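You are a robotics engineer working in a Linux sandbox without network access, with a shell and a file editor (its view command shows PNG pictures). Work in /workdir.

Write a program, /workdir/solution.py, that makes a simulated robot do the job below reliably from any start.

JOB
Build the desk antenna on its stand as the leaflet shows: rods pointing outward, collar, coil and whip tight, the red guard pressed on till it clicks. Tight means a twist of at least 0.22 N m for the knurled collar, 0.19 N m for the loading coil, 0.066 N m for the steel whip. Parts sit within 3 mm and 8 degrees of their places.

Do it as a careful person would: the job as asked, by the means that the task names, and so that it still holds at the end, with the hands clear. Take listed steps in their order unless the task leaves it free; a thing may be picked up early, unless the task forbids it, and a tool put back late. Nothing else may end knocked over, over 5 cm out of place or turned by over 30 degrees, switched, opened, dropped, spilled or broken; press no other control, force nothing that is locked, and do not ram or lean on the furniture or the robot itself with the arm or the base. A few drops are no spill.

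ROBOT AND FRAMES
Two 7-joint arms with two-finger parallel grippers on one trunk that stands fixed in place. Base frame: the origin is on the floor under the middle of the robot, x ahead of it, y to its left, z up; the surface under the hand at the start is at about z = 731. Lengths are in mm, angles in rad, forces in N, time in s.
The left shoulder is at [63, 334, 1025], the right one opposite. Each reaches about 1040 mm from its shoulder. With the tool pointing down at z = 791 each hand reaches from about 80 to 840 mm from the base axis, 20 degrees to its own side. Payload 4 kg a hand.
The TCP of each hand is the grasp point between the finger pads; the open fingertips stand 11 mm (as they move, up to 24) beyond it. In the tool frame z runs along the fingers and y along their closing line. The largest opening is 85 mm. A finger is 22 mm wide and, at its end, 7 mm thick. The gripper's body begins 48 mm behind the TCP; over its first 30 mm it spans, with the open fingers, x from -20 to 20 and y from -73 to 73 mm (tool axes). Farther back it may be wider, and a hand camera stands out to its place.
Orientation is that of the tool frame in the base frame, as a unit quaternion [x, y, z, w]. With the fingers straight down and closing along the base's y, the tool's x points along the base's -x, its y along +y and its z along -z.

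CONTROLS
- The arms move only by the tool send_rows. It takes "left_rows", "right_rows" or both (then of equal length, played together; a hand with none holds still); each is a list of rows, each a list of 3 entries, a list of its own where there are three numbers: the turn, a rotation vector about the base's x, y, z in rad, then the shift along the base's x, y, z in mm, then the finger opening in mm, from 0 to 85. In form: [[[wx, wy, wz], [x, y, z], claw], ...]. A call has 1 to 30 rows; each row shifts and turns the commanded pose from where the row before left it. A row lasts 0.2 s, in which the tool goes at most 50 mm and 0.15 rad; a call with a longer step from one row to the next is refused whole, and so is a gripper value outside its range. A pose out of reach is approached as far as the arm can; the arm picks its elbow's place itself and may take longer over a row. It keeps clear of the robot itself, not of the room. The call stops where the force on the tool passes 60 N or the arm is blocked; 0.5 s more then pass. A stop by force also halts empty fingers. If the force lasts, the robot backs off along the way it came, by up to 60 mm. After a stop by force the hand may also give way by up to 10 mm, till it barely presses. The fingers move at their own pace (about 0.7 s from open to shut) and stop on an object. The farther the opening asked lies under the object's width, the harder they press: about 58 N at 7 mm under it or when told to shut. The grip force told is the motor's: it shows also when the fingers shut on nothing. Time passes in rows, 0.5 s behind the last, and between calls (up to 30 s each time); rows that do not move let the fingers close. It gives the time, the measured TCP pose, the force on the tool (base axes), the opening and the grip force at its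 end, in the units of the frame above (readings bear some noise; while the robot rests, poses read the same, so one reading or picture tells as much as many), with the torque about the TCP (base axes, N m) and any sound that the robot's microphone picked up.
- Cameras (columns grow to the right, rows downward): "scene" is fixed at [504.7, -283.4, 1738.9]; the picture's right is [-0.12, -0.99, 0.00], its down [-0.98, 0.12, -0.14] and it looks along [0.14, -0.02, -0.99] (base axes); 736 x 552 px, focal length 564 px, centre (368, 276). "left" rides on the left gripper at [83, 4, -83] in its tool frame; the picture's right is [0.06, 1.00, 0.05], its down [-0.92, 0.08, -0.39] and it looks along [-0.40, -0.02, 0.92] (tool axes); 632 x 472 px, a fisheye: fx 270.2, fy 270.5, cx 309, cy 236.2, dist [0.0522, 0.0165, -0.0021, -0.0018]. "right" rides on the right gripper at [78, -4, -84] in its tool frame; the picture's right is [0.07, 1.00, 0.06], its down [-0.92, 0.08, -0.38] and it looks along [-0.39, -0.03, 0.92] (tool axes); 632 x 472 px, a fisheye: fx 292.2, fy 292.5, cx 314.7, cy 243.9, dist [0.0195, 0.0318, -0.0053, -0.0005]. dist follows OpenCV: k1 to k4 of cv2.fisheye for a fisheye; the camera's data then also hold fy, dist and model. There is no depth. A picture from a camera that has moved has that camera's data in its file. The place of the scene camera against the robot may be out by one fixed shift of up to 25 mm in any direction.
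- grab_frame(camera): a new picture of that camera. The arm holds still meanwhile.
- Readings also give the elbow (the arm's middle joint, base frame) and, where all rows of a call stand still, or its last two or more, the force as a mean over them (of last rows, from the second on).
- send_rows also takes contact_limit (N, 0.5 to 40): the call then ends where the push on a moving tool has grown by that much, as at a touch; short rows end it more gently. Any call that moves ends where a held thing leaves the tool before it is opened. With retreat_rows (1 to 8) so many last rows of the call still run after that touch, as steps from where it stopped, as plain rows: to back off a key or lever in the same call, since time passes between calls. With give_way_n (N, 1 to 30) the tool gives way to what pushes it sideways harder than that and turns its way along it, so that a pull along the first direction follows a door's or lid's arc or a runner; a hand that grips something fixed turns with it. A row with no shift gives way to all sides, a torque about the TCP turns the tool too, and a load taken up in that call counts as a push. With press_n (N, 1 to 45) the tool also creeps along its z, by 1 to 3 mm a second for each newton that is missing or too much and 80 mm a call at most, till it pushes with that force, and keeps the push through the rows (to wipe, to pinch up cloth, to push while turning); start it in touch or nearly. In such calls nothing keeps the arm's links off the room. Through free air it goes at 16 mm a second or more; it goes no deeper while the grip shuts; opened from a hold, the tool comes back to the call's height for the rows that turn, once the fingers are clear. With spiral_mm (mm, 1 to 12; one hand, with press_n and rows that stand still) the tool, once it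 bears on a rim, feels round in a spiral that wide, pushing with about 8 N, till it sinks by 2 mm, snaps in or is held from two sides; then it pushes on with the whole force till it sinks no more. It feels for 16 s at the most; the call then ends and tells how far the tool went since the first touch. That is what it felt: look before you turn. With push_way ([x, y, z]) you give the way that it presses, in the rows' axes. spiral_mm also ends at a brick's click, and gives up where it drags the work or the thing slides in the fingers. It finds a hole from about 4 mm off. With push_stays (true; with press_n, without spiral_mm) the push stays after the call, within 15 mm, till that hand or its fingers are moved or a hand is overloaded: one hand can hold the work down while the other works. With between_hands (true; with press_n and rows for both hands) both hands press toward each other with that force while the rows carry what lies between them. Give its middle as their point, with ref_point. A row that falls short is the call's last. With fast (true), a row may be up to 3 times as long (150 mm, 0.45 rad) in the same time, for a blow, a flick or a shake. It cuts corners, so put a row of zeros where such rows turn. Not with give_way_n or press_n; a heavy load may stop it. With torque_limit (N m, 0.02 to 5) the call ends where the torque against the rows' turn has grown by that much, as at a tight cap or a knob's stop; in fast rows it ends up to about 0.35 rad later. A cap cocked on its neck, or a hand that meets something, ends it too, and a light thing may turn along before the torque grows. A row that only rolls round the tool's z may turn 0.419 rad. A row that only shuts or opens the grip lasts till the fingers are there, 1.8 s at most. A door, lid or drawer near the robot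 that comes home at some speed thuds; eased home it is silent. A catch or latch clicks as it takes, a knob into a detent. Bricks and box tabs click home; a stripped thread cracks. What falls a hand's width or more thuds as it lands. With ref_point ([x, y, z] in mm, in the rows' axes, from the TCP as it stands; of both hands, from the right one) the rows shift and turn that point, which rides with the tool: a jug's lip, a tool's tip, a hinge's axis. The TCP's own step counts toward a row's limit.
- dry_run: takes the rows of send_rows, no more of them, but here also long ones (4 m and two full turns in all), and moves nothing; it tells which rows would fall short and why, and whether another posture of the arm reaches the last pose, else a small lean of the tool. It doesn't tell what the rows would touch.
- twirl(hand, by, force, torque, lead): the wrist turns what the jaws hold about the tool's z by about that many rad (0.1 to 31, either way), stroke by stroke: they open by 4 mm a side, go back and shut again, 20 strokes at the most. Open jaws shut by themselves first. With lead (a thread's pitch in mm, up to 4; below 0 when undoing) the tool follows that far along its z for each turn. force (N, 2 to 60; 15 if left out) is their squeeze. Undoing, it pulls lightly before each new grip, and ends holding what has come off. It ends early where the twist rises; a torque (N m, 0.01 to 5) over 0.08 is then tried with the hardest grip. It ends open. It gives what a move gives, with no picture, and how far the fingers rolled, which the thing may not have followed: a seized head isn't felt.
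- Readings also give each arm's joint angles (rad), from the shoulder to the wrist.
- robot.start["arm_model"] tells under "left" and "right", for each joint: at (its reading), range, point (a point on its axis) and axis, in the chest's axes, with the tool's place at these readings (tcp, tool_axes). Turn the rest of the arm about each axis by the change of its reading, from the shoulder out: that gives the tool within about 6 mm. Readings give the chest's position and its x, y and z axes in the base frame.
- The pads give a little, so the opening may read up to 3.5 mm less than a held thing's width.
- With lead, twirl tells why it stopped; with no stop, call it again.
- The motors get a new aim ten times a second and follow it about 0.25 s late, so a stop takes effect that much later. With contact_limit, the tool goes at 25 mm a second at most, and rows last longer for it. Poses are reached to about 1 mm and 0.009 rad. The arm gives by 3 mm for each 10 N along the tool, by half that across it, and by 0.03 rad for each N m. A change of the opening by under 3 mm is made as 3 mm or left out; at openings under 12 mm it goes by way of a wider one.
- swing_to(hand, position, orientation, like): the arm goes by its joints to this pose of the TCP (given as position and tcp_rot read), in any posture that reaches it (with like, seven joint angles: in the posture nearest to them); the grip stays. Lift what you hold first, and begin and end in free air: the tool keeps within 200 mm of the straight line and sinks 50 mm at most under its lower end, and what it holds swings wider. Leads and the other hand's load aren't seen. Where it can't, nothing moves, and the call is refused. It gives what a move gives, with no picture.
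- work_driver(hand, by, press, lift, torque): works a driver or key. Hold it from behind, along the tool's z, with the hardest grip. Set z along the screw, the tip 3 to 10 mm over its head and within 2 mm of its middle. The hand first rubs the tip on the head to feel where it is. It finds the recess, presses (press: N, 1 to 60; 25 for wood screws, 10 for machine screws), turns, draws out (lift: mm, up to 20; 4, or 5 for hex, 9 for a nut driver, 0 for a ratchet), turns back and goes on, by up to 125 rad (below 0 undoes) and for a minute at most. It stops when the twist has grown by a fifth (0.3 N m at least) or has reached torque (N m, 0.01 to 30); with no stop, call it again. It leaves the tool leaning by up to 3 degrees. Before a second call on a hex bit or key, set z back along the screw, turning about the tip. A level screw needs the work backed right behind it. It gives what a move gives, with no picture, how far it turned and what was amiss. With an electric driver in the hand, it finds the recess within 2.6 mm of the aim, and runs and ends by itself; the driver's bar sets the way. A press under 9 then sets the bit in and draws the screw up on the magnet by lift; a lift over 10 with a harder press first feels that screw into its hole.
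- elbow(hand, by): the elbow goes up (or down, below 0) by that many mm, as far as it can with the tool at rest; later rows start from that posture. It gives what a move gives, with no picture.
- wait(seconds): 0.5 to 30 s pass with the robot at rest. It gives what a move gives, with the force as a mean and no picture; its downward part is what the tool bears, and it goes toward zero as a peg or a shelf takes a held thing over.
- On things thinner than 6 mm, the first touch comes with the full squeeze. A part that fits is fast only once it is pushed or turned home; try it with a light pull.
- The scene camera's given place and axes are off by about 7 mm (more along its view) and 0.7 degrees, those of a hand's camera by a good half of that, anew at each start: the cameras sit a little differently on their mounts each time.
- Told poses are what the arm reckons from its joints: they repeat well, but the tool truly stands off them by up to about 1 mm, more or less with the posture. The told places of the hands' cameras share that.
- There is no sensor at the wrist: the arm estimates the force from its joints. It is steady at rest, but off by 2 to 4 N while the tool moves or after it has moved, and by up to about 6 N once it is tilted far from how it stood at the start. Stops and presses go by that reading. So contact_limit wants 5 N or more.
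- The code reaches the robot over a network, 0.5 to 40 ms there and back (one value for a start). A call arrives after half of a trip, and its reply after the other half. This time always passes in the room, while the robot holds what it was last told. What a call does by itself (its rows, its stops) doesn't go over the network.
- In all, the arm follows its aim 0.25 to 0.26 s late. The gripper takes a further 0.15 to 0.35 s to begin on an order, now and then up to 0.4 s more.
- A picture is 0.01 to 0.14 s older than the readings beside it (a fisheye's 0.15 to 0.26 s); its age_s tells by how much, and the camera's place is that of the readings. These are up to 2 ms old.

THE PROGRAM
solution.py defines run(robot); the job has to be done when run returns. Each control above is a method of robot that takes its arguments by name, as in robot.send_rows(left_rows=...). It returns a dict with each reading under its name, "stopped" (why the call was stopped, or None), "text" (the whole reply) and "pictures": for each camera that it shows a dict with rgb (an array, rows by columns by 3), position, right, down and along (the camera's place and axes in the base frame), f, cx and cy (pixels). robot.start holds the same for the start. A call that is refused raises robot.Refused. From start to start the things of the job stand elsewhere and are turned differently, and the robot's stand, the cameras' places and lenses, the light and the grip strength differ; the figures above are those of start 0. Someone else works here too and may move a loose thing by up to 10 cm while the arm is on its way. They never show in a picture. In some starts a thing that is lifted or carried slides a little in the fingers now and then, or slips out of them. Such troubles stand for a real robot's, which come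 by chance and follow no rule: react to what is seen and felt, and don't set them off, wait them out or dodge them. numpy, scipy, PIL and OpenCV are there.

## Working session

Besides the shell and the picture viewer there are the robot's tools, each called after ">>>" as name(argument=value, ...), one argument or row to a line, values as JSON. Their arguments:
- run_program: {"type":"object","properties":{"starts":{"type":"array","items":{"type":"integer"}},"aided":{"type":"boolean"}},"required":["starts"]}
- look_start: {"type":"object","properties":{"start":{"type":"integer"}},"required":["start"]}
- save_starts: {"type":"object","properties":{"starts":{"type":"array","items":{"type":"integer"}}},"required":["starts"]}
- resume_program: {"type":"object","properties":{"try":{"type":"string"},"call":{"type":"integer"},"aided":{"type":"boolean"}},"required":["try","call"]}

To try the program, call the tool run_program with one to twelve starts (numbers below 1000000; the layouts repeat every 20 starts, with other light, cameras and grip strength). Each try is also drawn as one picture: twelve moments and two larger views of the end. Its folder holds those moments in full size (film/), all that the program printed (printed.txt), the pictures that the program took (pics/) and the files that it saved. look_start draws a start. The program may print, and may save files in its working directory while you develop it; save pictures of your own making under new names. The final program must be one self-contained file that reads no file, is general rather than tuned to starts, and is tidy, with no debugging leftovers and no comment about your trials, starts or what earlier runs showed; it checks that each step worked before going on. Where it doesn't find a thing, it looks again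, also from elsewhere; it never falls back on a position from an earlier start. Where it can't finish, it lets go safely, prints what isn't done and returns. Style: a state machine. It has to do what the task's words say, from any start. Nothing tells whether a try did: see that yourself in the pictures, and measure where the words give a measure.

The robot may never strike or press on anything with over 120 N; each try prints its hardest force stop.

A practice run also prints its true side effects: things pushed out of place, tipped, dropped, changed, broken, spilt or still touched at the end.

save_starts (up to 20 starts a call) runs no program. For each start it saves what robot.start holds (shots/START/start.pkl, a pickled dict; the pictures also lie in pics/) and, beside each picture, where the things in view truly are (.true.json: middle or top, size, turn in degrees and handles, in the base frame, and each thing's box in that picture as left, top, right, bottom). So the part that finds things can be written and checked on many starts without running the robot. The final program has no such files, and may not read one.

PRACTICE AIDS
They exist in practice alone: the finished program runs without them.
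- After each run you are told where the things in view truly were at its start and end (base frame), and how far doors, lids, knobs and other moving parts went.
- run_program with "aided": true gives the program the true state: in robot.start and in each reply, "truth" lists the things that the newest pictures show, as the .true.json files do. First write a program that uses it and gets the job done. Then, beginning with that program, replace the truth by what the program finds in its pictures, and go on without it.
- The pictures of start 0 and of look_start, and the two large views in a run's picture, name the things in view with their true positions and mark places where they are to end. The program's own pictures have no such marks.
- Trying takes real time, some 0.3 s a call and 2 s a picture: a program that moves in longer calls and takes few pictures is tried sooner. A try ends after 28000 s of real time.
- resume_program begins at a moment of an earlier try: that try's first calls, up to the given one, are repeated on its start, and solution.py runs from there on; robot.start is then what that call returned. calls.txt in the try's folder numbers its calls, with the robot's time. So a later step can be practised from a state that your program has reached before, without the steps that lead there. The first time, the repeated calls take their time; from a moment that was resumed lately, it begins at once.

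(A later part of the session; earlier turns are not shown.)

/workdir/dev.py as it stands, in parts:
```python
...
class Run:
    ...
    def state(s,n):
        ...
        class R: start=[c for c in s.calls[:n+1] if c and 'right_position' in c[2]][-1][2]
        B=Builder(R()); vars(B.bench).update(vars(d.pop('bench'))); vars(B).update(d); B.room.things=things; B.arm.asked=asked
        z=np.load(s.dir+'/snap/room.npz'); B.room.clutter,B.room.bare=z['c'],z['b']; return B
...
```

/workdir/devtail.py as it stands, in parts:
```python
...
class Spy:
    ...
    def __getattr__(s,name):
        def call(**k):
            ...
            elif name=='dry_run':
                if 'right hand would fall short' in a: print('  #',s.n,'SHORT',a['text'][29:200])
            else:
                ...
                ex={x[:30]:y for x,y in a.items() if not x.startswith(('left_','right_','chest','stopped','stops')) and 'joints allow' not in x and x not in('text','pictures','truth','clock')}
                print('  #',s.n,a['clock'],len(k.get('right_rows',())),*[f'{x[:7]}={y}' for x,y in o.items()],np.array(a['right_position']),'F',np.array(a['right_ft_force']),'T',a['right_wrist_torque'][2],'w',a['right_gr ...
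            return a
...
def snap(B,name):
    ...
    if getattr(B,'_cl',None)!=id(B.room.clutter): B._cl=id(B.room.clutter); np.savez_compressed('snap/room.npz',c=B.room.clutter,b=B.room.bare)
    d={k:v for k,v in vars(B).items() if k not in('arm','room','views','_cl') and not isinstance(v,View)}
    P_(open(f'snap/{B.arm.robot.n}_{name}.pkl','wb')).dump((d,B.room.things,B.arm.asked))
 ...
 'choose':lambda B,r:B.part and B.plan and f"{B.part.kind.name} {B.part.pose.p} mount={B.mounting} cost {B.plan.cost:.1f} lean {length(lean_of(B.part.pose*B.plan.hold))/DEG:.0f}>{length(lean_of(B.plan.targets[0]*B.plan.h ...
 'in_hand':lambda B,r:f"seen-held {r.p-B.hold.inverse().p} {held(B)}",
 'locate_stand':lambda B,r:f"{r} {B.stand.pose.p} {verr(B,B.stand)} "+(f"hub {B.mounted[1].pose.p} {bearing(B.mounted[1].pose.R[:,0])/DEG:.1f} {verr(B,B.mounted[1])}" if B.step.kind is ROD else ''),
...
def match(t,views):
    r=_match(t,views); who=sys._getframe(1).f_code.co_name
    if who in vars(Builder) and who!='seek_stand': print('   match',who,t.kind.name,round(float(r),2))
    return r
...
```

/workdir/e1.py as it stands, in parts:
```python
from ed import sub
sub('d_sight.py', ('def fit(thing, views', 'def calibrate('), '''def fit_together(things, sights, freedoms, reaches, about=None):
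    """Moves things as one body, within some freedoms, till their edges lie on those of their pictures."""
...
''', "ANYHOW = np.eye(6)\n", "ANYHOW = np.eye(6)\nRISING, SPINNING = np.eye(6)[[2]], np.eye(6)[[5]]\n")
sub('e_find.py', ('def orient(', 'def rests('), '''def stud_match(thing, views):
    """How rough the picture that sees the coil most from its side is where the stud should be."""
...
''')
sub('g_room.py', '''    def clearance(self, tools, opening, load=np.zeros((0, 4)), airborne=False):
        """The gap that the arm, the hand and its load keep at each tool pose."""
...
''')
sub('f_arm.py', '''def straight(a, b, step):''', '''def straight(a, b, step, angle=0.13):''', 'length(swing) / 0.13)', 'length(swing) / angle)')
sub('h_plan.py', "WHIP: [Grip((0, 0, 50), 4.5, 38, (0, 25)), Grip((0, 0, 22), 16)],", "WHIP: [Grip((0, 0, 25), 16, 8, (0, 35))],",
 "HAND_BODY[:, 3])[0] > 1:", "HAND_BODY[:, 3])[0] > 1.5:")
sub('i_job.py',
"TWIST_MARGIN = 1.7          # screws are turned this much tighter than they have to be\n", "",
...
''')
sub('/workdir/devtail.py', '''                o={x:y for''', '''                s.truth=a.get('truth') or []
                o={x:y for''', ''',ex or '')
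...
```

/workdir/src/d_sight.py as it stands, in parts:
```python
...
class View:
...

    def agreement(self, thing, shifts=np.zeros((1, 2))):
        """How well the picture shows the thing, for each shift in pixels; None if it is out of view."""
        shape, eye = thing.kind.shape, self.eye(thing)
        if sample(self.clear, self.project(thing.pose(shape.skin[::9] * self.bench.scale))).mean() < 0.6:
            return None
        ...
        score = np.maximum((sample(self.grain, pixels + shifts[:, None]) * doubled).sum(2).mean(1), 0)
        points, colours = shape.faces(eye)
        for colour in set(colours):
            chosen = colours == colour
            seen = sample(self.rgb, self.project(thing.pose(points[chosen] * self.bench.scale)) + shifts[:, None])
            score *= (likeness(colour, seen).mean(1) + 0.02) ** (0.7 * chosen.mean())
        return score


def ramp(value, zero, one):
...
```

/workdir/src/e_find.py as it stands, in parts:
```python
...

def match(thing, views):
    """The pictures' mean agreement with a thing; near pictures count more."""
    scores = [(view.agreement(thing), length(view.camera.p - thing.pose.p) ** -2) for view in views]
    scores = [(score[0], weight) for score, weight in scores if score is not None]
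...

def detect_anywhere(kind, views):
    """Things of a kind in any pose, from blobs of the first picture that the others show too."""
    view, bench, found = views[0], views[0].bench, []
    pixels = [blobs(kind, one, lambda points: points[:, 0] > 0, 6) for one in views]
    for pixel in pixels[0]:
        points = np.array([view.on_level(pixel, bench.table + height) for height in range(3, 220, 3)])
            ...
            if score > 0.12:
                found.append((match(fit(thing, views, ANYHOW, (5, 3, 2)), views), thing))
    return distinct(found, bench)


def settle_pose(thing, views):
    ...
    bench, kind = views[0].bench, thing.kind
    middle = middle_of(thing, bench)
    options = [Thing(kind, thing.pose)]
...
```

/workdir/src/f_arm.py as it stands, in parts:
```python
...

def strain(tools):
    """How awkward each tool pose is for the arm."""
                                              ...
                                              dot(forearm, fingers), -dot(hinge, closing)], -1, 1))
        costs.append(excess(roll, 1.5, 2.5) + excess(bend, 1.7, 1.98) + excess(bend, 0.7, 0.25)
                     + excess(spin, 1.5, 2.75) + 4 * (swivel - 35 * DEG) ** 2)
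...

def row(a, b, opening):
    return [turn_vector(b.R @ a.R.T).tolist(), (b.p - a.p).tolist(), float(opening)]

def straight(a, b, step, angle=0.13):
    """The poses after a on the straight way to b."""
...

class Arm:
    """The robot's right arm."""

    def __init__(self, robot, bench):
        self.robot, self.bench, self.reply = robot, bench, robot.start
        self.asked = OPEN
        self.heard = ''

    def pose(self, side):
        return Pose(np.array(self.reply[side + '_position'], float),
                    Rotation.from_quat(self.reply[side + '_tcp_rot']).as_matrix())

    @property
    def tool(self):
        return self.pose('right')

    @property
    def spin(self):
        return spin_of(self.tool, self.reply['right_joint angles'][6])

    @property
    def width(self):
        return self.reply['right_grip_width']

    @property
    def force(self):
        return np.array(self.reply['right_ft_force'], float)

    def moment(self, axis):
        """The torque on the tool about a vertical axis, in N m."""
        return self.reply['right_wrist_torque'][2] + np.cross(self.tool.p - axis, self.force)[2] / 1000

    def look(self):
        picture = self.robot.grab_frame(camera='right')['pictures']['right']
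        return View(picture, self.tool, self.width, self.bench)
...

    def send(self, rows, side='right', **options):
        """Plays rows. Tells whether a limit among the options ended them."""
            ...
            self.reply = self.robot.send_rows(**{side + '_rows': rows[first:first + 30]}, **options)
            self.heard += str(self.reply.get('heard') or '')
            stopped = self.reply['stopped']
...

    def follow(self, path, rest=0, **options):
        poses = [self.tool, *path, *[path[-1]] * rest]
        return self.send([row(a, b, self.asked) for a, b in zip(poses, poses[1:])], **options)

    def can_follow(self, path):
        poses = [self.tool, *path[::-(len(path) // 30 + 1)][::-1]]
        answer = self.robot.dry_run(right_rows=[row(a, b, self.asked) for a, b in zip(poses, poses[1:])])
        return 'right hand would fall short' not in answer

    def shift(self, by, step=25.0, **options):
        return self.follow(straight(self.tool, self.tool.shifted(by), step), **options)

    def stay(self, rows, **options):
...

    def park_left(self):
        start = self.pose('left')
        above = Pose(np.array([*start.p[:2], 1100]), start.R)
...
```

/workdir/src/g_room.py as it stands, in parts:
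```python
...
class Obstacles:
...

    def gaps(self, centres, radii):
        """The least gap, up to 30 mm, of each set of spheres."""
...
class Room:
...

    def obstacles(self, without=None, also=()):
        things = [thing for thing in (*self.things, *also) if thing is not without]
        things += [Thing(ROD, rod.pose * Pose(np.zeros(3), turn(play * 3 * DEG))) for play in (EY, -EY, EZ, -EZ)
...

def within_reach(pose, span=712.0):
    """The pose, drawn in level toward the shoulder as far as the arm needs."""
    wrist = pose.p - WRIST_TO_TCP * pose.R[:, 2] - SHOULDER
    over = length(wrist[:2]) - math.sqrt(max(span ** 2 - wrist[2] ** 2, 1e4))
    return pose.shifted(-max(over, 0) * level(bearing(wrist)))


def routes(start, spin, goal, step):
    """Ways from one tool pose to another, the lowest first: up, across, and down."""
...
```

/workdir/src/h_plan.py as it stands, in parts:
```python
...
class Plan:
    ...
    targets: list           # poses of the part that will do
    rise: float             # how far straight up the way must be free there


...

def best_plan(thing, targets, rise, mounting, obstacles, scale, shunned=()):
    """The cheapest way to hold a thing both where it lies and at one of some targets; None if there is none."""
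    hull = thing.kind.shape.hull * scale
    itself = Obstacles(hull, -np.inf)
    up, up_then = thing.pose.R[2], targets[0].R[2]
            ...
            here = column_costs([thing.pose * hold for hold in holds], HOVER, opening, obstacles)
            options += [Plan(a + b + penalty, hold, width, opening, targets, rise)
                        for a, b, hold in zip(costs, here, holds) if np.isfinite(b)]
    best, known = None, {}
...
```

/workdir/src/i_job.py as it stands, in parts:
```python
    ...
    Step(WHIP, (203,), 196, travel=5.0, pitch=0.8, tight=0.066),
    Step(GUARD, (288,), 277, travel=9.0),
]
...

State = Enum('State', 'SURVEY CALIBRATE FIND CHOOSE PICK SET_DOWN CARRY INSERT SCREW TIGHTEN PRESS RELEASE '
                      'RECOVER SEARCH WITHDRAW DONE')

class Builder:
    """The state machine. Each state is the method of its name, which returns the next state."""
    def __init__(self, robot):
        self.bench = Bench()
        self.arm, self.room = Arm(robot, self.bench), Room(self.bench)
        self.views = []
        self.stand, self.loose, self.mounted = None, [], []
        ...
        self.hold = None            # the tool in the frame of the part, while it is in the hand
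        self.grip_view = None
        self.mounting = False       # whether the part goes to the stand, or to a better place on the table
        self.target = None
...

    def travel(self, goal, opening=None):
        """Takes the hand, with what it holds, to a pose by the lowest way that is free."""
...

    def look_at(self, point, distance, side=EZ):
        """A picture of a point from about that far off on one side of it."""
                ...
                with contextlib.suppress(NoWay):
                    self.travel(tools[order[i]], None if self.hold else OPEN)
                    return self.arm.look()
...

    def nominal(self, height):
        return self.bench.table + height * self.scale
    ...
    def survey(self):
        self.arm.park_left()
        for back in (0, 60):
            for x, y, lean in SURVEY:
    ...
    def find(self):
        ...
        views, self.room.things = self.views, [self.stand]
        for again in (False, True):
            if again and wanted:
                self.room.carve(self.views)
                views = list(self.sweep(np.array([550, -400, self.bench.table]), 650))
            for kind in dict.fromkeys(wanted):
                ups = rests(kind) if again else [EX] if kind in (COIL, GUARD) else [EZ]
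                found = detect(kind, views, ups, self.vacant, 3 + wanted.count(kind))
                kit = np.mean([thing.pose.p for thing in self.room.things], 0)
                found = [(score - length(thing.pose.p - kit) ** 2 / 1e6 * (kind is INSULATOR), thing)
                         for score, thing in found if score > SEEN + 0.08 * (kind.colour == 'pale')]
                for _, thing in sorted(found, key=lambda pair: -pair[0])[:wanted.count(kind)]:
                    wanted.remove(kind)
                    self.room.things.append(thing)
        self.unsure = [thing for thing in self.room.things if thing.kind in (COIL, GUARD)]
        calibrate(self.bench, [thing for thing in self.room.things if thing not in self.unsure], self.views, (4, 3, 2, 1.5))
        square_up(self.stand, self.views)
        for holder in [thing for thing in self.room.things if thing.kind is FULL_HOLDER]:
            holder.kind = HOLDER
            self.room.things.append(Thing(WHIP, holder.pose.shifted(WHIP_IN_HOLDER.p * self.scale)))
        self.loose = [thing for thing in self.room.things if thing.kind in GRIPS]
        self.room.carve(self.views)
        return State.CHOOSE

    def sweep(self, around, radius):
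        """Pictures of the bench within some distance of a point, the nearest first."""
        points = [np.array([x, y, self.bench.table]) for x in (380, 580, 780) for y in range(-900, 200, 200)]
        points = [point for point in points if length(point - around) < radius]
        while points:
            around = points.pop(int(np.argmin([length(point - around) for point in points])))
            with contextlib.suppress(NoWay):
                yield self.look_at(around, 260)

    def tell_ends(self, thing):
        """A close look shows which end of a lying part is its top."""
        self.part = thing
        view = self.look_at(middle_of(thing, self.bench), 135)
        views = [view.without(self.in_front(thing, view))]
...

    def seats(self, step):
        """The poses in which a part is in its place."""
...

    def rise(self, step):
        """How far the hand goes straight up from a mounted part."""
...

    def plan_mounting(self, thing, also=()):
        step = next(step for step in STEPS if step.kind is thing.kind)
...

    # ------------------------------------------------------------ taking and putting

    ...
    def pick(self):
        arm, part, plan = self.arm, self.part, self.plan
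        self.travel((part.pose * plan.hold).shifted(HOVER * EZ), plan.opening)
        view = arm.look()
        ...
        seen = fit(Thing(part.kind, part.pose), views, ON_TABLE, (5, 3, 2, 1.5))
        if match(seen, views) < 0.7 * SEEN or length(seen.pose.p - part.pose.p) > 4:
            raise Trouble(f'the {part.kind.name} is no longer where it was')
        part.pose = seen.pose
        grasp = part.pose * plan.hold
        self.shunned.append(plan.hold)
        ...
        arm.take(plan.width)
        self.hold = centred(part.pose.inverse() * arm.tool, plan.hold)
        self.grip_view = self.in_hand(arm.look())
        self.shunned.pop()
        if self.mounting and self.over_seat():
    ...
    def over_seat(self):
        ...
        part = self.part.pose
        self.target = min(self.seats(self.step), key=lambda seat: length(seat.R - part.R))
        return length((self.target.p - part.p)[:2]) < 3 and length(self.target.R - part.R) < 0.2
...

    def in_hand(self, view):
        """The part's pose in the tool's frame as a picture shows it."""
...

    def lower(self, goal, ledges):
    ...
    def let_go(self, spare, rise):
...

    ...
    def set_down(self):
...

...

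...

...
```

View /workdir/v/a.png

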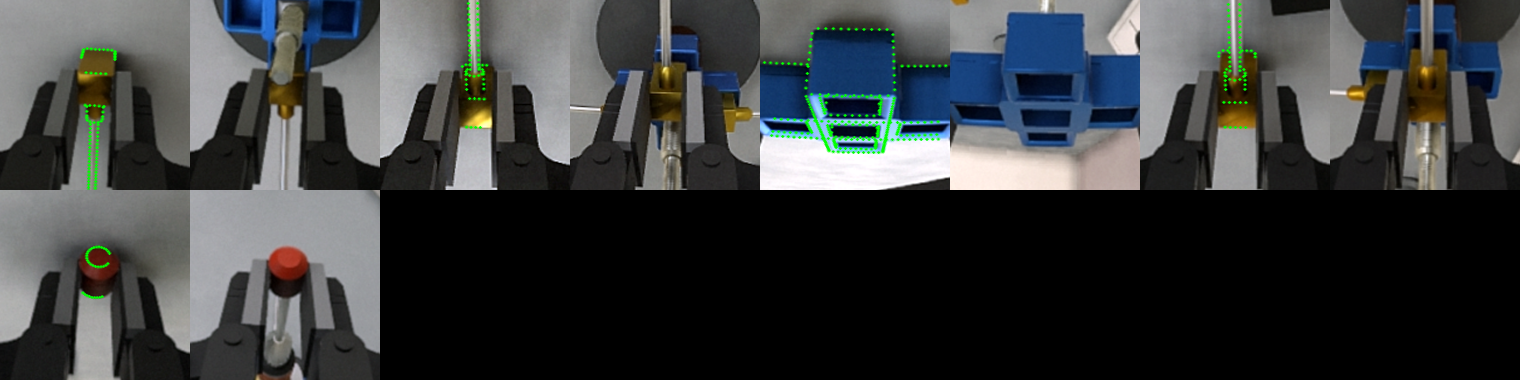

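```bash
cd /workdir && cat > sh.sh <<'EOF'
#!/bin/sh
# sh.sh run from to : log lines between two call numbers
awk -v a=$2 -v b=$3 '/^  # /{n=$2} n>=a && n<=b' runs/$1/log.txt | sed -e 's/q \[[^]]*\]//' -e 's/ cpu.*//' -e 's/  */ /g' -e 's/stopped in row/@/' -e 's/the force on the tool changed by as much as was asked/touch/' | cut -c1-${W:-170}
EOF
chmod +x sh.sh; ./sh.sh 014_start9 128 152; for x in "1 83" "1 173" "1 192" "4 133" "5 65" "9 201"; do set -- $x; ./sh.sh 014_start$1 $2 $2 | head -1; done
```

```text
 # 128 218.4 4 [ 635.5 -305.9 822.2] F [ 0.5 1. -0.7] T 0.03 w 13.3 32 | z782 y5 t0
> carry rod call 128
 # 130 221.6 13 [ 489.8 -418. 876.6] F [-0.3 0.5 0.4] T 0.07 w 13.3 33 | z836 y19 t0
 # 131 pic
= in_hand seen-held [0.7 0. 0.5] rod[-1.1 -0.1 -0.8] y19 t0
 match locate_stand stand 0.0
 match locate_stand sleeve 0.0
 match locate_stand hub 0.0
 match locate_stand rod 0.07
= locate_stand False [ 463. -427.2 736.5] stan[ 0. -0.2 -0.5] y-161 t0 hub [ 463. -427.2 808.9] 19.5 hub[ 0. -0.2 -1.5] y20 t5
 # 132 223.3 5 [ 489.6 -417.6 966.8] F [0.4 0.3 0.2] T -0.05 w 13.3 32 | z926 y19 t0
 # 134 227.1 15 [ 414.2 -359.1 1113.8] F [-0.3 -0.3 1.4] T 0.12 w 13.3 32 | z1072 y62 t14
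 # 135 pic
 # 137 229.8 10 [ 357.9 -536.2 1093. ] F [-0.4 0.7 -0.1] T 0.19 w 13.3 32 | z1051 y27 t35
 # 138 pic
rod, carry: the stand was not where it had been
> recover rod call 138
> carry rod call 138
 # 140 236.4 18 [ 489.2 -417.5 876.7] F [0. 1.4 1. ] T 0.13 w 13.3 32 | z836 y19 t0
 # 141 pic
= in_hand seen-held [0.8 0. 0.5] rod[-1.7 -0.6 -0.7] y19 t0
 match locate_stand stand 0.0
 match locate_stand sleeve 0.0
 match locate_stand hub 0.0
 match locate_stand rod 0.07
= locate_stand False [ 463. -426.5 736.5] stan[ 0. 0.5 -0.5] y-161 t0 hub [ 463. -426.5 808.9] 19.5 hub[ 0. 0.5 -1.5] y20 t5
 # 142 238.1 5 [ 490.3 -417.6 966.8] F [-0.7 1.4 0. ] T 0.03 w 13.3 33 | z926 y20 t0
 # 144 241.8 15 [ 412.9 -358.4 1113.5] F [0.2 1.6 0.4] T 0.0 w 13.3 32 | z1071 y62 t13
 # 145 pic
 # 147 244.9 10 [ 359.1 -536.1 1092.4] F [-0.7 0.1 0.2] T 0.16 w 13.3 32 | z1050 y28 t31
! SLID rod call 147 [-0.2 0.6 -3.2] t31
 # 148 pic
rod, carry: the stand was not where it had been
> recover rod call 148
> set_down rod call 148
 # 150 253.0 24 [ 635.9 -305.1 807.4] F [0.1 0.6 0. ] T 0.13 w 13.3 33 | z756 y4 t6
! SLID rod call 150 [ 0.1 0.1 -3.7] t6
 # 151 253.7 1 [ 636.4 -306.1 797.7] F [-0.2 0.8 0.3] T 0.07 w 13.3 33 | z745 y4 t6
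 # 152 256.2 10 contact=7 [ 636.5 -306. 780. ] F [-0.3 0.1 1.5] T 0.06 w 13.3 32 @ 10 : touch | z727 y4 t6
= lower above 2.6 [ 628.9 -306.5 739.2]
 # 83 143.1 30 [ 654.2 -390.6 969.3] F [-1.1 -0.6 -0.7] T 0.18 w 68.7 48 | z935 y167 t9
 # 173 318.2 28 [ 683.4 -391.5 894.5] F [ 0.2 -0.1 0.2] T 0.15 w 15.0 49 | z842 y95 t3
 # 192 398.7 30 [ 373.5 -689.7 813.6] F [-1.1 -0.6 -0.3] T -0.02 w 15.0 49 | z757 y24 t5
 # 133 225.5 16 contact=7 [ 733.2 -268.1 852.6] F [-2.8 1.1 5.5] T 0.17 w 14.4 88 | z807 y104 t2
 # 65 116.6 23 contact=7 [ 671.7 -454.1 813.7] F [ 0.9 -1.8 -1.4] T -0.05 w 28.1 29 @ 22 : touch | z761 y12 t2
 # 201 316.5 29 [ 412.1 -358.8 1113.4] F [-1.2 0.3 0.9] T 0.14 w 13.3 33 | z1070 y61 t12
```

```bash
cd /workdir
cat > t11.py <<'EOF'
from dev import *
for n in (1,2,7):
    r=Run(f'014_start{n}')
    for k in (0,1): a=r.calls[k][2]; print(a['left_position'],a['left_joint angles'],bearing(Rotation.from_quat(a['left_tcp_rot']).as_matrix()[:,0])/DEG,a.get('stopped'))
m=r.calls[0][2]['arm_model']
for side in ('left','right'):
    J=m[side]; J=J['joints'] if 'joints' in J else J
    print([ (j['range'],j['axis']) for j in (J if isinstance(J,list) else [v for v in J.values() if isinstance(v,dict)])])
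EOF
python3 t11.py; cat t10.py | head -30
```

```text
[542.7, -19.9, 1068.2] [0.632, 0.742, 0.019, 0.691, -0.012, 1.707, 2.524] 180.0 None
[393.9, 380.5, 1099.7] [-0.939, 0.995, -2.19, 1.607, 0.887, 2.047, 3.06] 125.58773379500508 None
[451.2, -87.5, 1086.4] [0.829, 0.665, 0.037, 0.777, -0.023, 1.698, 2.339] 180.0 None
[385.4, 381.7, 1099.2] [-0.951, 0.993, -2.201, 1.627, 0.869, 2.051, 3.061] 124.71766828616055 None
[541.9, 36.2, 1085.3] [0.429, 0.661, -0.291, 0.815, 0.178, 1.684, 2.501] 179.88540847917102 None
[395.1, 382.2, 1099.0] [-0.939, 0.993, -2.182, 1.606, 0.89, 2.047, 3.06] 125.99841682438735 None
[]
[]
from dev import *
for n in map(int,sys.argv[1:]):
    b,things,V=cal(n); room=Room(b); w=[t for t in things if t.kind is WHIP][0]; room.things=things+[Thing(HOLDER,w.pose.shifted(-6*b.scale*EZ))]
    t0=time.time(); room.carve(V[:17]); print('--',n,len(room.clutter),round(time.time()-t0,1)); st=things[0]
    T=pickle.load(open(f'runs/011_start{n}/truth.pkl','rb')); print('yaw err',wrap(bearing(st.pose.R[:,0])/DEG-T[0]['yaw'],90))
    for t in things[1:]:
        z,top={SLEEVE:(22,162),HUB:(76,162),ROD:(80,125),DISC:(106,162),COLLAR:(120,162),INSULATOR:(134,162),COIL:(152,190),WHIP:(196,240),GUARD:(278,300)}[t.kind]
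        N=24 if t.kind.folds==0 else 4
        tg=[st.pose*Pose(np.zeros(3),turn(EZ*a))*Pose(b.scale*(z*EZ+21.5*EX*(t.kind is ROD))) for a in np.arange(N)*2*np.pi/N]
        t0=time.time(); ob=room.obstacles(t); p=best_plan(t,tg,(top-z)*b.scale+10,True,ob,b.scale); how='mount'
        if not p:
            tg=[resting(t.kind,EZ,a,b).shifted(s) for s in room.free_spots(t,st) for a in np.arange(18)*20*DEG]; p=best_plan(t,tg,45,False,ob,b.scale); how='table'
        if p:
            c,g=placings(p.hold,p.targets,p.rise,p.width+8,ob)[0]; a=t.pose*p.hold; g=g*p.hold
            print(t.kind.name[:4],how,f'{p.cost:.1f}/{c:.1f} lean{length(lean_of(a))/DEG:.0f}>{length(lean_of(g))/DEG:.0f} spin{spin_of(a)/DEG:.0f}>{spin_of(g)/DEG:.0f} {time.time()-t0:.1f}s',end=' | ')
        else: print(t.kind.name,'NONE',end=' | ')
    print()
```

```bash
cd /workdir && cat > e2.py <<'EOF'
from ed import sub
sub('f_arm.py', ('class Arm:', '    def moment('), '''class Arm:
    """One of the robot's arms. The left one is worked through its mirror image, as if it were the right one."""

    def __init__(self, robot, bench, side):
        self.robot, self.bench, self.side, self.reply = robot, bench, side, robot.start
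        self.mirror = np.array([1.0, 1.0 if side == 'right' else -1.0, 1.0])
        self.asked = OPEN
        self.heard = ''

    def reading(self, name):
        return self.reply[f'{self.side}_{name}']

    @property
    def tool(self):
        axes = Rotation.from_quat(self.reading('tcp_rot')).as_matrix()
        return Pose(self.mirror * self.reading('position'), axes * np.outer(self.mirror, self.mirror))

    @property
    def spin(self):
        return spin_of(self.tool, self.reading('joint angles')[6])

    @property
    def width(self):
        return self.reading('grip_width')

    @property
    def force(self):
        return self.mirror * self.reading('ft_force')

''', "self.reply['right_wrist_torque'][2]", "self.reading('wrist_torque')[2]",
"grab_frame(camera='right')['pictures']['right']", "grab_frame(camera=self.side)['pictures'][self.side]",
('def row(a, b, opening):', 'def straight('), '',
('    def send(self, rows', "            self.heard +="), '''    def rows(self, path):
        return [[(turn_vector(b.R @ a.R.T) * self.mirror * self.mirror[1]).tolist(), ((b.p - a.p) * self.mirror).tolist(),
                 float(self.asked)] for a, b in zip([self.tool, *path], path)]

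    def follow(self, path, rest=0, **options):
        """Takes the tool through some poses. Tells whether a limit among the options ended that."""
        rows = self.rows([*path, *[path[-1]] * rest])
        for first in range(0, len(rows), 30):
            self.reply = self.robot.send_rows(**{self.side + '_rows': rows[first:first + 30]}, **options)
''', ('    def follow(self, path, rest=0, **options):\n        poses', '    def shift('), '''    def can_follow(self, path):
        answer = self.robot.dry_run(**{self.side + '_rows': self.rows(path[::-(len(path) // 30 + 1)][::-1])})
        return self.side + ' hand would fall short' not in answer

    def rise(self, by):
        self.follow([within_reach(pose, 730) for pose in straight(self.tool, self.tool.shifted(by * EZ), 15)], rest=1)

''', ('\n    def park_left(', None), '',
'def straight(', '''def within_reach(pose, span=712.0):
    """The pose, drawn in level toward the shoulder as far as the arm needs."""
    wrist = pose.p - WRIST_TO_TCP * pose.R[:, 2] - SHOULDER
    over = length(wrist[:2]) - math.sqrt(max(span ** 2 - wrist[2] ** 2, 1e4))
    return pose.shifted(-max(over, 0) * level(bearing(wrist)))


def straight(''',
"def strain(tools):", "def strain(tools, least_bend=0.25):", "excess(bend, 0.7, 0.25)", "excess(bend, 0.7, least_bend)")
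sub('g_room.py', ('def within_reach(', 'def routes('), '',
'''    def gaps(self, centres''', '''    def mirrored(self, more):
        """The obstacles, with some more points, as the left arm has them."""
        return Obstacles(np.vstack([self.tree.data, more]) * [1, -1, 1], self.table)

    def gaps(self, centres''')
open('src/g_room.py','a').write('''

def free_way(arm, goal, opening, obstacles, load=np.zeros((0, 4))):
    """The lowest way to a pose that is free and within the arm's reach; it is slow where it is narrow."""
    start, openings = arm.tool, (arm.width, arm.width if len(load) else opening)
    ends = obstacles.clearance([start, goal], openings, load, True) - 0.5

    def needed(pose, margin):
        apart = [length((pose.p - end.p)[:2]) + 40 * length(pose.R - end.R) for end in (start, goal)]
        return min(12 + margin, *(np.minimum(ends, margin) + 0.15 * np.array(apart)))

    def spare(poses, margin):
        gaps = obstacles.clearance(poses, openings, load, True)
        return gaps, min(gap - needed(pose, margin) for gap, pose in zip(gaps, poses))

    for margin, path in itertools.product((5, 0.8), routes(start, arm.spin, goal, 32 if len(load) else 48)):
        gaps, left = spare([start, *path], margin)
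        legs = list(zip([start, *path], path, np.minimum(gaps[1:], gaps[:-1]) < 29))
        narrows = [start, *(pose for a, b, narrow in legs if narrow for pose in straight(a, b, 7, 0.05))]
        if left >= 0 and spare(narrows, margin)[1] >= 0 and arm.can_follow(path):
            return [pose for a, b, narrow in legs for pose in straight(a, b, 17 if narrow else 49)]
    raise NoWay('no free way for the arm')


class Helper:
    """The left arm. It waits aside, and presses on the stand's foot so that the stand does not turn along."""
    ASIDE = Pose(np.array([470.0, -440.0, 1080.0]), hand(-10 * DEG, -15 * DEG * EY))
    PUSH = 30

    def __init__(self, arm, room):
        self.arm, self.room = arm, room
        self.way_back = []

    def park(self):
        self.arm.asked = SHUT
        self.arm.follow(free_way(self.arm, self.ASIDE, SHUT, self.room.obstacles()))

    def approaches(self, stand, obstacles):
        """Ways for the fingertips in under the rods and onto the foot, the best first."""
        scale, options = self.room.bench.scale, []
        for way, lean, roll in itertools.product(range(-60, 151, 6), (50, 60, 70), (0, -30, 30, -60, 60)):
            inward = level(way * DEG)
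            R = hand((way + roll) * DEG, lean * DEG * np.cross(inward, EZ))
            corner = R @ [-11, -np.sign(round(R[2, 1], 3)) * 7.5, fingertip(SHUT)]
            over = Pose(stand.pose.p * self.arm.mirror + scale * (22 * EZ - 43 * inward) + 8 * EZ - corner, R)
            options.append([over.shifted(-back * R[:, 2]) for back in range(120, -1, -20)])
        costs = np.maximum(*(strain([poses[i] for poses in options], -0.5) for i in (0, -1)))
        for i in np.flatnonzero(np.isfinite(costs)):
            costs[i] += 2 * excess(obstacles.clearance(options[i], SHUT).min(), 16, 3)
        return [options[i] for i in np.argsort(costs)[:40:4] if np.isfinite(costs[i])]

    def hold(self, stand):
        """Tells whether it got to press on the stand."""
        arm = self.arm
        other_hand = [stand.pose.p + radius * Cone.ring(radius, 10) + (height + 120 * self.room.bench.scale) * EZ
                      for radius, height in ((35, 0), (55, 35), (80, 65), (110, 100), (110, 130), (110, 170))]
        post = [thing for thing in self.room.things if thing.kind in (STAND, SLEEVE)]
        obstacles = self.room.obstacles(*post).mirrored(np.vstack(other_hand))
        for approach in self.approaches(stand, obstacles):
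            with contextlib.suppress(NoWay):
                path = free_way(arm, approach[0], SHUT, obstacles) + approach
                if arm.can_follow(path):
                    self.way_back = [self.ASIDE, *path][::-1]
                    arm.follow(path[:-1])
                    arm.settle(path[-1], 1.5)
                    for _ in range(4):
                        arm.stay(6, press_n=self.PUSH, push_way=[0, 0, -1], push_stays=True)
                        if arm.force[2] > 0.7 * self.PUSH:
                            break
                    return True
        return False

    def leave(self):
        arm, path, self.way_back = self.arm, self.way_back, []
        if path:
            path = path[np.argmin([length(pose.p - arm.tool.p) for pose in path]):]
            arm.shift(8 * EZ)
            arm.follow(straight(arm.tool, path[0], 20) + path)
''')
sub('g_room.py', "def obstacles(self, without=None, also=()):", "def obstacles(self, *without, also=()):", "if thing is not without]", "if thing not in without]")
sub('d_sight.py', '''    def agreement(self, thing, shifts=np.zeros((1, 2))):
        """How well the picture shows the thing, for each shift in pixels; None if it is out of view."""''',
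'''    def agreement(self, thing, shifts=np.zeros((1, 2)), share=0.6):
        """How well the picture shows the thing, for each shift in pixels; None if less than a share of it is in view."""''', ".mean() < 0.6:", ".mean() < share:",
'''        points, colours = shape.faces(eye)
        for colour in set(colours):
            chosen = colours == colour
            seen = sample(self.rgb, self.project(thing.pose(points[chosen] * self.bench.scale)) + shifts[:, None])
            score *= (likeness(colour, seen).mean(1) + 0.02) ** (0.7 * chosen.mean())
''', '''        points, colours = shape.faces(eye)
        pixels = self.project(thing.pose(points * self.bench.scale))
        clear = sample(self.clear, pixels) > 0
        for colour in set(colours[clear]):
            chosen = clear & (colours == colour)
            seen = sample(self.rgb, pixels[chosen] + shifts[:, None])
            score *= (likeness(colour, seen).mean(1) + 0.02) ** (0.7 * chosen.sum() / clear.sum())
''')
sub('e_find.py', "def match(thing, views):", "def match(thing, views, share=0.6):", "(view.agreement(thing), length", "(view.agreement(thing, share=share), length",
"def detect_anywhere(kind, views):", "def detect_anywhere(kind, views, known):", '''"""Things of a kind in any pose, from blobs of the first picture that the others show too."""''',
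'''"""Things of a kind in any pose, from blobs of the first picture that the others show too, but for known things."""''',
'''    pixels = [blobs(kind, one, lambda points: points[:, 0] > 0, 6) for one in views]
''', '''    alike = [thing for thing in known if thing.kind.colour == kind.colour or {thing.kind, kind} < {SLEEVE, COIL, GUARD}]
    pixels = [blobs(kind, one.without(alike), lambda points: points[:, 0] > 0, 6) for one in views]
''', '''                found.append((match(fit(thing, views, ANYHOW, (5, 3, 2)), views), thing))
    return distinct(found, bench)
''', '''                found.append((match(fit(thing, views, ANYHOW, (5, 3, 2)), views), thing))
    return [pair for pair in distinct(found + [(1.0, thing) for thing in alike], bench) if pair[1] not in alike]
''')
sub('h_plan.py', '''    rise: float             # how far straight up the way must be free there
''', '''    tipped: Pose            # where the closing pads bring the part, in its own frame
''', "def best_plan(thing, targets, rise, mounting, obstacles, scale, shunned=()):", "def best_plan(thing, targets, rise, mounting, obstacles, scale, shunned, tipped=Pose(np.zeros(3))):",
"    hull = thing.kind.shape.hull * scale\n", "    thing, hull = Thing(thing.kind, thing.pose * tipped), thing.kind.shape.hull * scale\n", "opening, targets, rise)\n", "opening, targets, tipped)\n")
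sub('i_job.py',
("State = Enum(", "class Builder"), '''State = Enum('State', 'SURVEY CALIBRATE FIND CHOOSE PICK SET_DOWN CARRY INSERT STEADY SCREW TIGHTEN RELEASE PRESS CHECK '
                      'RECOVER SEARCH WITHDRAW DONE')


''', "Step(GUARD, (288,), 277, travel=9.0)", "Step(GUARD, (288,), 278, travel=4.0)",
"        self.arm, self.room = Arm(robot, self.bench), Room(self.bench)\n", "        self.arm, self.room = Arm(robot, self.bench, 'right'), Room(self.bench)\n        self.helper = Helper(Arm(robot, self.bench, 'left'), self.room)\n",
"        self.grip_view = None\n", "        self.looks_held = None      # the part in the tool's frame as the camera has it\n",
("    def travel(self", "    def look_at("), '''    def travel(self, goal, opening=SHUT):
        """Takes the hand, with what it holds, to a pose."""
        load = np.zeros((0, 4))
        if self.hold:
            points = self.hold.inverse()(self.part.kind.shape.hull * self.scale)
            points = points[np.unique(np.round(points / 7), axis=0, return_index=True)[1]]
            load = np.column_stack([points, np.ones(len(points))])
        path = free_way(self.arm, goal, opening, self.room.obstacles(self.hold and self.part), load)
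        self.arm.asked = opening
        self.arm.follow(path, rest=2)

''', "self.travel(tools[order[i]], None if self.hold else OPEN)", "self.travel(tools[order[i]], SHUT if self.hold else OPEN)",
"    def nominal(self", '''    def look_round(self, point, distance, slant, ways):
        """Pictures of a point from some ways round it, in degrees from its far side."""
        for way in ways:
            with contextlib.suppress(NoWay):
                yield self.look_at(point, distance, unit(EZ + slant * level(bearing(point - SHOULDER) + way * DEG)))

    def nominal(self''',
"        self.arm.park_left()\n", "        self.helper.park()\n",
("    def seats(self", "    def rise(self"), '''    def sockets(self, hub):
        return [hub * Pose((socket + 4 * EZ) * self.scale, turn(bearing(socket) * EZ)) for socket in SOCKETS]

    def seats(self, step):
        """The poses in which a part is in its place."""
        if step.kind is ROD:
            return [pose for pose in self.sockets(self.mounted[1].pose)
                    if all(length(pose.p - rod.pose.p) > 10 for rod in self.mounted[2:])]
        count = step.kind.folds or 24
        return [self.stand.pose * Pose(step.seat * self.scale * EZ, turn(2 * math.pi * i / count * EZ)) for i in range(count)]

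    def seat_like(self, pose):
        return min(self.seats(self.step), key=lambda seat: length(seat.R - pose.R))

''',
("    def plan_mounting(", "    # ------------------------------------------------------------ taking"), '''    def plan_mounting(self, thing):
        return best_plan(thing, self.seats(self.step), self.rise(self.step), True, self.room.obstacles(thing),
                         self.scale, self.shunned)

    def plan_moving(self, thing, also=()):
        """A plan to stand a part upright in a roomy place, or else to lay it there so that it can be stood up."""
        spots, obstacles = self.room.free_spots(thing, self.stand), self.room.obstacles(thing, also=also)
        ups = (EZ,) if thing.pose.R[2, 2] > 0.9 else (EZ, EX)
        rolls = (0, -20, 20) if thing.kind is ROD else (0,)
        for penalty, (up, roll) in enumerate(itertools.product(ups, rolls) if spots else ()):
            targets = [resting(thing.kind, up, yaw * DEG, self.bench) for yaw in range(0, 360, 15)]
            targets = [pose.shifted(spot - pose.R @ thing.kind.shape.middle * [1, 1, 0]) for spot in spots for pose in targets]
            tipped = Pose(abs(roll) / 10 * thing.pose.R[2]).turned(turn(roll * DEG * EX), 15 * EZ)
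            plan = best_plan(thing, targets, HOVER, False, obstacles, self.scale, self.shunned, tipped)
            if plan:
                return replace(plan, cost=plan.cost + 3 * penalty)
        return None

    def hemmed_in(self):
        """The loose parts that would be hard to get at once the hub and its rods are on."""
        hub = self.seats(STEPS[1])[0]
        antenna = [Thing(HUB, hub), *(Thing(ROD, pose) for pose in self.sockets(hub))]
        for thing in self.loose:
            near = length(middle_of(thing, self.bench) - self.stand.pose.p) < 230
            if near and thing not in self.put_aside and thing.kind not in (SLEEVE, HUB):
                now, then = self.plan_moving(thing), self.plan_moving(thing, antenna)
                if now and (not then or then.cost > now.cost + 3):
                    yield thing

    def candidates(self, wanted):
        """Groups of parts of which one should be taken next, the most pressing first."""
        if not self.mounted:
            yield from ([thing] for thing in self.hemmed_in())
        yield wanted
        for thing in sorted(self.loose, key=lambda thing: length(thing.pose.p - wanted[0].pose.p)):
            if thing not in wanted + self.put_aside and length(thing.pose.p - wanted[0].pose.p) < 150:
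                yield [thing]

    def choose(self):
        if len(self.mounted) == len(STEPS):
            return State.WITHDRAW
        while self.unsure:
            self.tell_ends(self.unsure[0])
        kind = self.step.kind
        wanted = [thing for thing in self.loose if thing.kind is kind]
        if not wanted:
            self.part = Thing(kind, Pose(np.array([550, -400, self.bench.table])))
            return State.SEARCH
        for group in self.candidates(wanted):
            options = []
            for thing in group:
                plan = self.plan_mounting(thing) if thing.kind is kind else None
                options += [(plan.cost, True, thing, plan)] if plan else []
            for thing in group if min([np.inf, *(option[0] for option in options)]) > 10 else ():
                plan = self.plan_moving(thing)
                options += [(plan.cost + 9 + 20 * self.put_aside.count(thing), False, thing, plan)] if plan else []
            if options:
                _, self.mounting, self.part, self.plan = min(options, key=lambda option: option[0])
                return State.PICK
        self.part = wanted[0]
        raise Trouble(f'no way to take hold of the {kind.name}')

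''',
"self.travel((part.pose * plan.hold).shifted(HOVER * EZ), plan.opening)", "self.travel((part.pose * plan.tipped * plan.hold).shifted(HOVER * EZ), plan.opening)",
"if match(seen, views) < 0.7 * SEEN or length(seen.pose.p - part.pose.p) > 4:", "if match(seen, views, 0.2) < 0.7 * SEEN or length(seen.pose.p - part.pose.p) > 4:",
"grasp = part.pose * plan.hold", "grasp = part.pose * plan.tipped * plan.hold",
'''centred(part.pose.inverse() * arm.tool, plan.hold)
        self.grip_view = self.in_hand(arm.look())
''', '''centred((part.pose * plan.tipped).inverse() * arm.tool, plan.hold)
        self.note_hold(arm.look())
''', "self.target = min(self.seats(self.step), key=lambda seat: length(seat.R - part.R))", "self.target = self.seat_like(part)",
("    def in_hand(self", "    def lower("), '''    def note_hold(self, view):
        """Notes how the part looks in the hand right after it was taken."""
        across = unit(np.cross(view.tool.R[:, 1], view.tool(20 * EZ) - view.camera.p))
        seen = fit(Thing(self.part.kind, self.held_pose()), [view], np.array([[*across, 0, 0, 0]]), FINE)
        self.looks_held = view.tool.inverse() * seen.pose

    def update_hold(self, view):
        """Follows a part that has plainly slid down or tilted between the pads."""
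        tool, kind = view.tool, self.part.kind
        closing, pads, was = tool.R[:, 1], tool((fingertip(view.opening) - 8) * EZ), tool * self.looks_held
        down = unit(np.cross(closing, np.cross(closing, EZ)))
        freedoms = np.array([[*down, 0, 0, 0], [0, 0, 0, *closing]])

        def merit(thing):
            return match(thing, [view], 0.1)

        options = [Thing(kind, was.shifted(slide * down).turned(turn(tilt * DEG * closing), pads))
                   for slide in range(0, 13, 2) for tilt in range(-8, 9, 4)]
        best = max((fit(one, [view], freedoms, FINE, pads) for one in sorted(options, key=merit)[-4:]), key=merit)
        change = best.pose * was.inverse()
        if (change(pads) - pads) @ down > 2.2 and merit(best) > 1.25 * merit(Thing(kind, was)) + 0.05:
            self.hold = (change * self.held_pose()).inverse() * tool
            self.looks_held = tool.inverse() * best.pose

''', "        self.arm.follow([within_reach(pose, 730) for pose in straight(self.arm.tool, self.arm.tool.shifted(rise * EZ), 15)], rest=1)\n", "        self.arm.rise(rise)\n",
'''        self.arm.settle((target * self.hold).shifted(20 * EZ), 0.6)
        if self.lower(target.p[2], ()) > 2:
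''', '''        self.update_hold(self.arm.look())
        self.arm.settle((target * self.hold).shifted(22 * EZ), 0.6)
        if self.lower(target.p[2], [target.p[2] + 5]) > 2:
''',
("        scores = [score for score in map(match", "            for thing, pose in zip(things, before)"), '''        seen = max(match(thing, views, 0.05) for thing, views in zip(things, sights))
        if seen < 0.6 * SEEN or length(self.stand.pose.p - before[0].p) > 8:
''',
("        self.arm.follow([within_reach(pose) for pose in straight(self.arm.tool, self.arm.tool.shifted(90", "        for score, found in detect(STAND"), '''        self.arm.rise(60)
        held = [Thing(self.part.kind, self.hold.inverse())] if self.hold else []
        views = [view.without([Thing(thing.kind, view.tool * thing.pose) for thing in held])
                 for view in self.look_round(was, 430, 0.3, (110, -110))] or [self.arm.look()]
''',
("        self.travel(hover())", "    def wiggle("), '''        for again in (False, True):
            self.travel(hover())
            view = arm.look()
            self.update_hold(view)
            if self.locate_stand(view) or again:
                break
            self.seek_stand()
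            target = self.best_place(self.seats(step), self.rise(step))
        self.target = target = self.seat_like(target)
        arm.settle(hover())
        return State.INSERT

    def insert(self):
        """Lowers the part, and feels for the way where it catches."""
        arm, step = self.arm, self.step
        ledges = [self.nominal(height) for height in (*step.ledges, step.seat + 4)]
        last, stuck = np.inf, 0
        while stuck < 4:
            above = self.lower(self.target.p[2], ledges)
            caught = above > last - 1.5
            if caught:
                self.update_hold(arm.look())
                above = self.held_pose().p[2] - self.target.p[2]
            if above < (step.travel * self.scale + 0.8 if step.travel else 9.0 if caught else 2.0):
                self.above = above
                return State.STEADY if step.pitch else State.RELEASE
            if caught:
                stuck += 1
                if step.kind is HUB and stuck % 2:
                    self.wiggle(4 * stuck * DEG)
                elif arm.stay(3, press_n=9, spiral_mm=2 + stuck, push_way=[0, 0, -1]) and step.travel and stuck > 1:
                    self.hold = self.hold.shifted(max(above - step.travel * self.scale, 0) * EZ)
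            last = above
        raise Trouble('the part does not go down into its place')

''',
"    def screw(self):", '''    def steady(self):
        """The left hand holds the stand down."""
        if self.helper.hold(self.stand):
            self.locate_stand(self.arm.look())
            self.target = Pose(self.seat_like(self.target).p, self.target.R)
        self.arc = self.stroke(self.target * self.hold, self.target.p, 0)
        return State.SCREW

    def screw(self):''',
'''        """A long stroke, with a grip so light that it slips before the stand turns along."""''', '''        """A long stroke, with a light grip."""''',
"        self.swing(arm.tool, end - first, drop, torque_limit=0.35)", "        stopped = self.swing(arm.tool, end - first, drop, torque_limit=0.35)",
"return State.TIGHTEN if resists or self.above", "return State.TIGHTEN if stopped or resists or self.above",
"self.swing(self.arm.tool, -0.12, rate=0.06)", "self.swing(self.arm.tool, -0.08, rate=0.04)",
("    def press(self):", "    # ------------------------------------------------------------ when something"), '''    def release(self):
        self.let_go(8 if self.step.kind is ROD else 14, self.rise(self.step))
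        self.part.pose = self.target
        self.helper.leave()
        return State.PRESS if self.step.kind is GUARD else State.CHECK

    def press(self):
        """Pushes the guard down with the shut fingertips, harder and harder, till it clicks."""
        arm, top = self.arm, self.target(GUARD.shape.high[2] * self.scale * EZ)
        outward = bearing(top - SHOULDER)
        axes = [hand(outward + spin * DEG, lean * DEG * level(outward - 90 * DEG)) for spin in (0, 90) for lean in range(0, 25, 3)]
        tools = [Pose(top + 8 * EZ - fingertip(SHUT) * R[:, 2], R) for R in axes]
        over = tools[np.argmin(strain(tools) + [100 * length(lean_of(tool)) ** 2 for tool in tools])]
        self.travel(over.shifted(8 * EZ))
        arm.settle(over, 0.5)
        arm.heard = ''
        arm.shift(-5 * EZ, 2)
        while not arm.heard and arm.force[2] < 50 and arm.tool.p[2] > over.p[2] - 16:
            arm.follow([arm.tool.shifted(-(2 if arm.force[2] < 30 else 1) * EZ)], rest=2)
        arm.rise(45)
        if not any(sound in arm.heard for sound in ('click', 'snap')):
            raise Trouble('the guard does not click')
        return State.CHECK

    def in_place(self, view):
        """Whether a picture shows the part on its seat."""
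        part = self.part
        self.locate_stand(view)
        part.pose = self.seat_like(part.pose)
        droop = [[0, 0, 0, *part.pose.R[:, 1]]] * (part.kind is ROD)
        seen = fit(Thing(part.kind, part.pose), [view], np.vstack([RISING, SPINNING, *droop]), about=part.pose.p)
        if match(seen, [view], 0.3) < 0.6 * SEEN or length(seen.pose.p - part.pose.p) > 2.5 + len(droop):
            return False
        part.pose = Pose(part.pose.p, turn(bearing(seen.pose.R[:, 0]) * EZ))
        return True

    def check(self):
        part = self.part
        views = itertools.chain([self.arm.look()], self.look_round(middle_of(part, self.bench), 220, 0.6, (110, -110, 180)))
        if not any(map(self.in_place, views)):
            raise Trouble('the part does not show in its place')
        print(f'{part.kind.name}: in place')
        self.loose.remove(part)
        self.mounted.append(part)
        self.part, self.shunned, self.troubles = None, [], 0
        return State.CHOOSE

''',
'''        arm, part = self.arm, self.part
        if self.hold and arm.width > 2:''', '''        arm, part = self.arm, self.part
        self.helper.leave()
        if self.hold and arm.width > 2:''',
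"            arm.follow([within_reach(pose) for pose in straight(arm.tool, arm.tool.shifted(HOVER * EZ), 20)])\n", "            arm.rise(self.rise(self.step) if part.pose.p[2] > self.nominal(60) else HOVER)\n",
("        place = np.array([*middle_of(part", "                middle = middle_of(thing"), '''        place = np.array([*middle_of(part, self.bench)[:2], self.bench.table])
        near = self.look_round(place, 270 + 150 * (length(place - self.stand.pose.p) < 100), 0.45, (90, 180, -90))
        views, tried = [], []
        for view in itertools.chain(near, self.sweep(place, 1200)):
            views = [view, *views[:3]]
            for score, thing in self.on_post(kind, views) + detect_anywhere(kind, views, self.room.things)[:2] if views[1:] else ():
''',
("    def examine(self", "    def withdraw("), '''    def on_post(self, kind, views):
        """The best match of the part on its way into its place, where it may have fallen or caught."""
        step = self.step
        options = [Thing(kind, seat.shifted(height * EZ)) for seat in self.seats(step)[:4 if kind.folds else 1]
                   for height in np.arange(0, (step.ledges[0] - step.seat) * self.scale + 1, 1.5) if kind is step.kind]
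        return sorted(((match(thing, views) - 0.1, thing) for thing in options), key=lambda pair: -pair[0])[:1]

    def examine(self, thing):
        """Close pictures from three sides show how a part lies. Tells whether it is really there."""
        middle = middle_of(thing, self.bench)
        others = list(self.room.things)
        self.room.things.append(thing)
        try:
            views = [*self.look_round(middle, 160, 0.6, (110, -110)), *self.look_round(middle, 160, 0, (0,))]
            views = [view.without(self.in_front(thing, view)) for view in views]
        finally:
            self.room.things = others
        return len(views) > 1 and settle_pose(thing, views) > SEEN

''')
sub('/workdir/devtail.py', " 'in_hand':lambda B,r:f\"seen-held {r.p-B.hold.inverse().p} {held(B)}\",", " 'update_hold':lambda B,r:f\"{B.hold.p-B.plan.hold.p} {held(B)}\",\n 'steady':lambda B,r:f\"{len(B.helper.way_back)} {B.helper.arm.tool.p} z{10*B.helper.arm.tool.R[:,2]} x{10*B.helper.arm.tool.R[:,0]} F{B.helper.arm.force} q{B.helper.arm.reading('joint angles')}\",",
"if k not in('arm','room',", "if k not in('arm','helper','room',",
"if 'right hand would fall short' in a:", "if any('would fall short' in x for x in a):",
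"                print('  #',s.n,a['clock'],len(k.get('right_rows',())),", "                if 'left_rows' in k: print('  #',s.n,'LEFT',len(k['left_rows']),o,a['left_position'],a['left_ft_force'],a['left_joint angles'],'RF',a['right_ft_force'],a['stopped'],ex); return a\n                print('  #',s.n,a['clock'],len(k.get('right_rows',())),",
"    if who in vars(Builder) and who!='seek_stand':", "    if who in('pick','in_place','tell_ends','calibrate'):")
sub('/workdir/dev.py', "B=Builder(R()); ", "R.dry_run=lambda *a,**k:{}\n        B=Builder(R()); ")
EOF
python3 e2.py && ./build.sh dev && cat > t12.py <<'EOF'
from hd import *
rng=np.random.default_rng(0); res={}
for name,B,va,vb,ta,tb in cases(['013*','014*']):
    r=res.setdefault(B.part.kind.name,[]); h0=B.hold; mid=B.part.kind.shape.middle*B.scale
    def at(v): B.arm.reply=dict(B.arm.reply,right_position=v.tool.p,right_tcp_rot=Rotation.from_matrix(v.tool.R).as_quat())
    at(va); B.note_hold(va); l0=B.looks_held; at(vb); p0=B.held_pose(); B.update_hold(vb)
    true=np.array(tb['centre'])-vb.tool(va.tool.inverse()(ta['centre']))
    if B.hold is not h0 or length(true)>2.5: print(name,B.part.kind.name,true.round(1),tb['tilt'],(B.held_pose()(mid)-p0(mid)).round(1),round(length(turn_vector(B.hold.R@h0.R.T))/DEG,1)); continue
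    ch=Pose(rng.uniform(3,6)*EZ).turned(turn(rng.uniform(-4,4)*DEG*vb.tool.R[:,1]),vb.tool(15*EZ))
    B.hold=(ch*p0).inverse()*vb.tool; B.looks_held=vb.tool.inverse()*ch*vb.tool*l0; B.update_hold(vb)
    r.append(f'{length(B.held_pose().p-p0.p):.1f}/{length(turn_vector(B.hold.R@h0.R.T))/DEG:.0f}')
for k,v in res.items(): print(k,*v)
EOF
python3 t12.py
```

```text
013_start9:142 rod [0.  0.7 0.3] 1 [-0.4 -0.1 -2.9] 1.4
013_start9:164 rod [ 1.6  0.4 -5.1] 2 [ 0.2 -0.6 -6.3] 1.9
014_start1:85 hub [ 0.3 -1.  -5. ] 4 [ 0.1 -0.4 -4. ] 2.9
014_start1:153 rod [0.7 1.  0.4] 0 [-2.6 -0.2 -0.6] 8.9
014_start1:174 rod [ 0.5 -0.2 -5.6] 3 [  0.3  -2.2 -10.1] 6.8
014_start10:164 rod [ 1.1  0.1 -2.2] 1 [ 1.9 -1.3 -7. ] 6.5
014_start10:1040 whip [ 1.3  0.8 -0.1] 0 [-1.3  1.2 -2.4] 4.7
014_start2:121 rod [-0.3  0.6  0.6] 0 [ -3.3   0.2 -11.5] 9.2
014_start4:146 rod [0.6 0.8 0. ] 0 [-2.5 -0.6 -0.7] 8.9
014_start9:169 rod [0.2 0.2 0.4] 0 [-0.3 -0.1 -2.9] 1.2
sleeve 0.6/0 0.7/1 0.4/1 0.4/0 0.7/1 0.9/1 0.7/0 4.7/2 0.3/0 1.0/1 1.0/0 0.6/1
hub 0.8/1 0.5/1 0.5/1 0.8/1 0.6/1 2.6/2 0.5/2 0.7/0 1.5/2 2.4/4 0.4/0
rod 10.7/10 0.6/1 5.9/4 5.2/4 5.1/2 5.0/1 5.1/1 1.5/2 1.2/3 3.3/0 3.6/1 6.1/4 4.2/8 1.1/2 1.1/2 4.5/2 1.3/2 4.9/2 4.1/2 0.6/0 4.8/0 1.0/2 0.5/0 2.4/4 0.8/1 7.9/4 2.9/0 6.1/2 3.7/2 1.8/3 1.8/4 0.5/1 0.8/1
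disc 1.5/0 0.4/0 0.5/1 0.3/1
collar 0.6/2 1.0/5 0.4/3 0.6/3
insulator 5.6/0 0.6/2 1.3/3
coil 1.2/3 2.2/3 0.8/1
whip 7.7/6 5.7/3
guard 0.2/0
```

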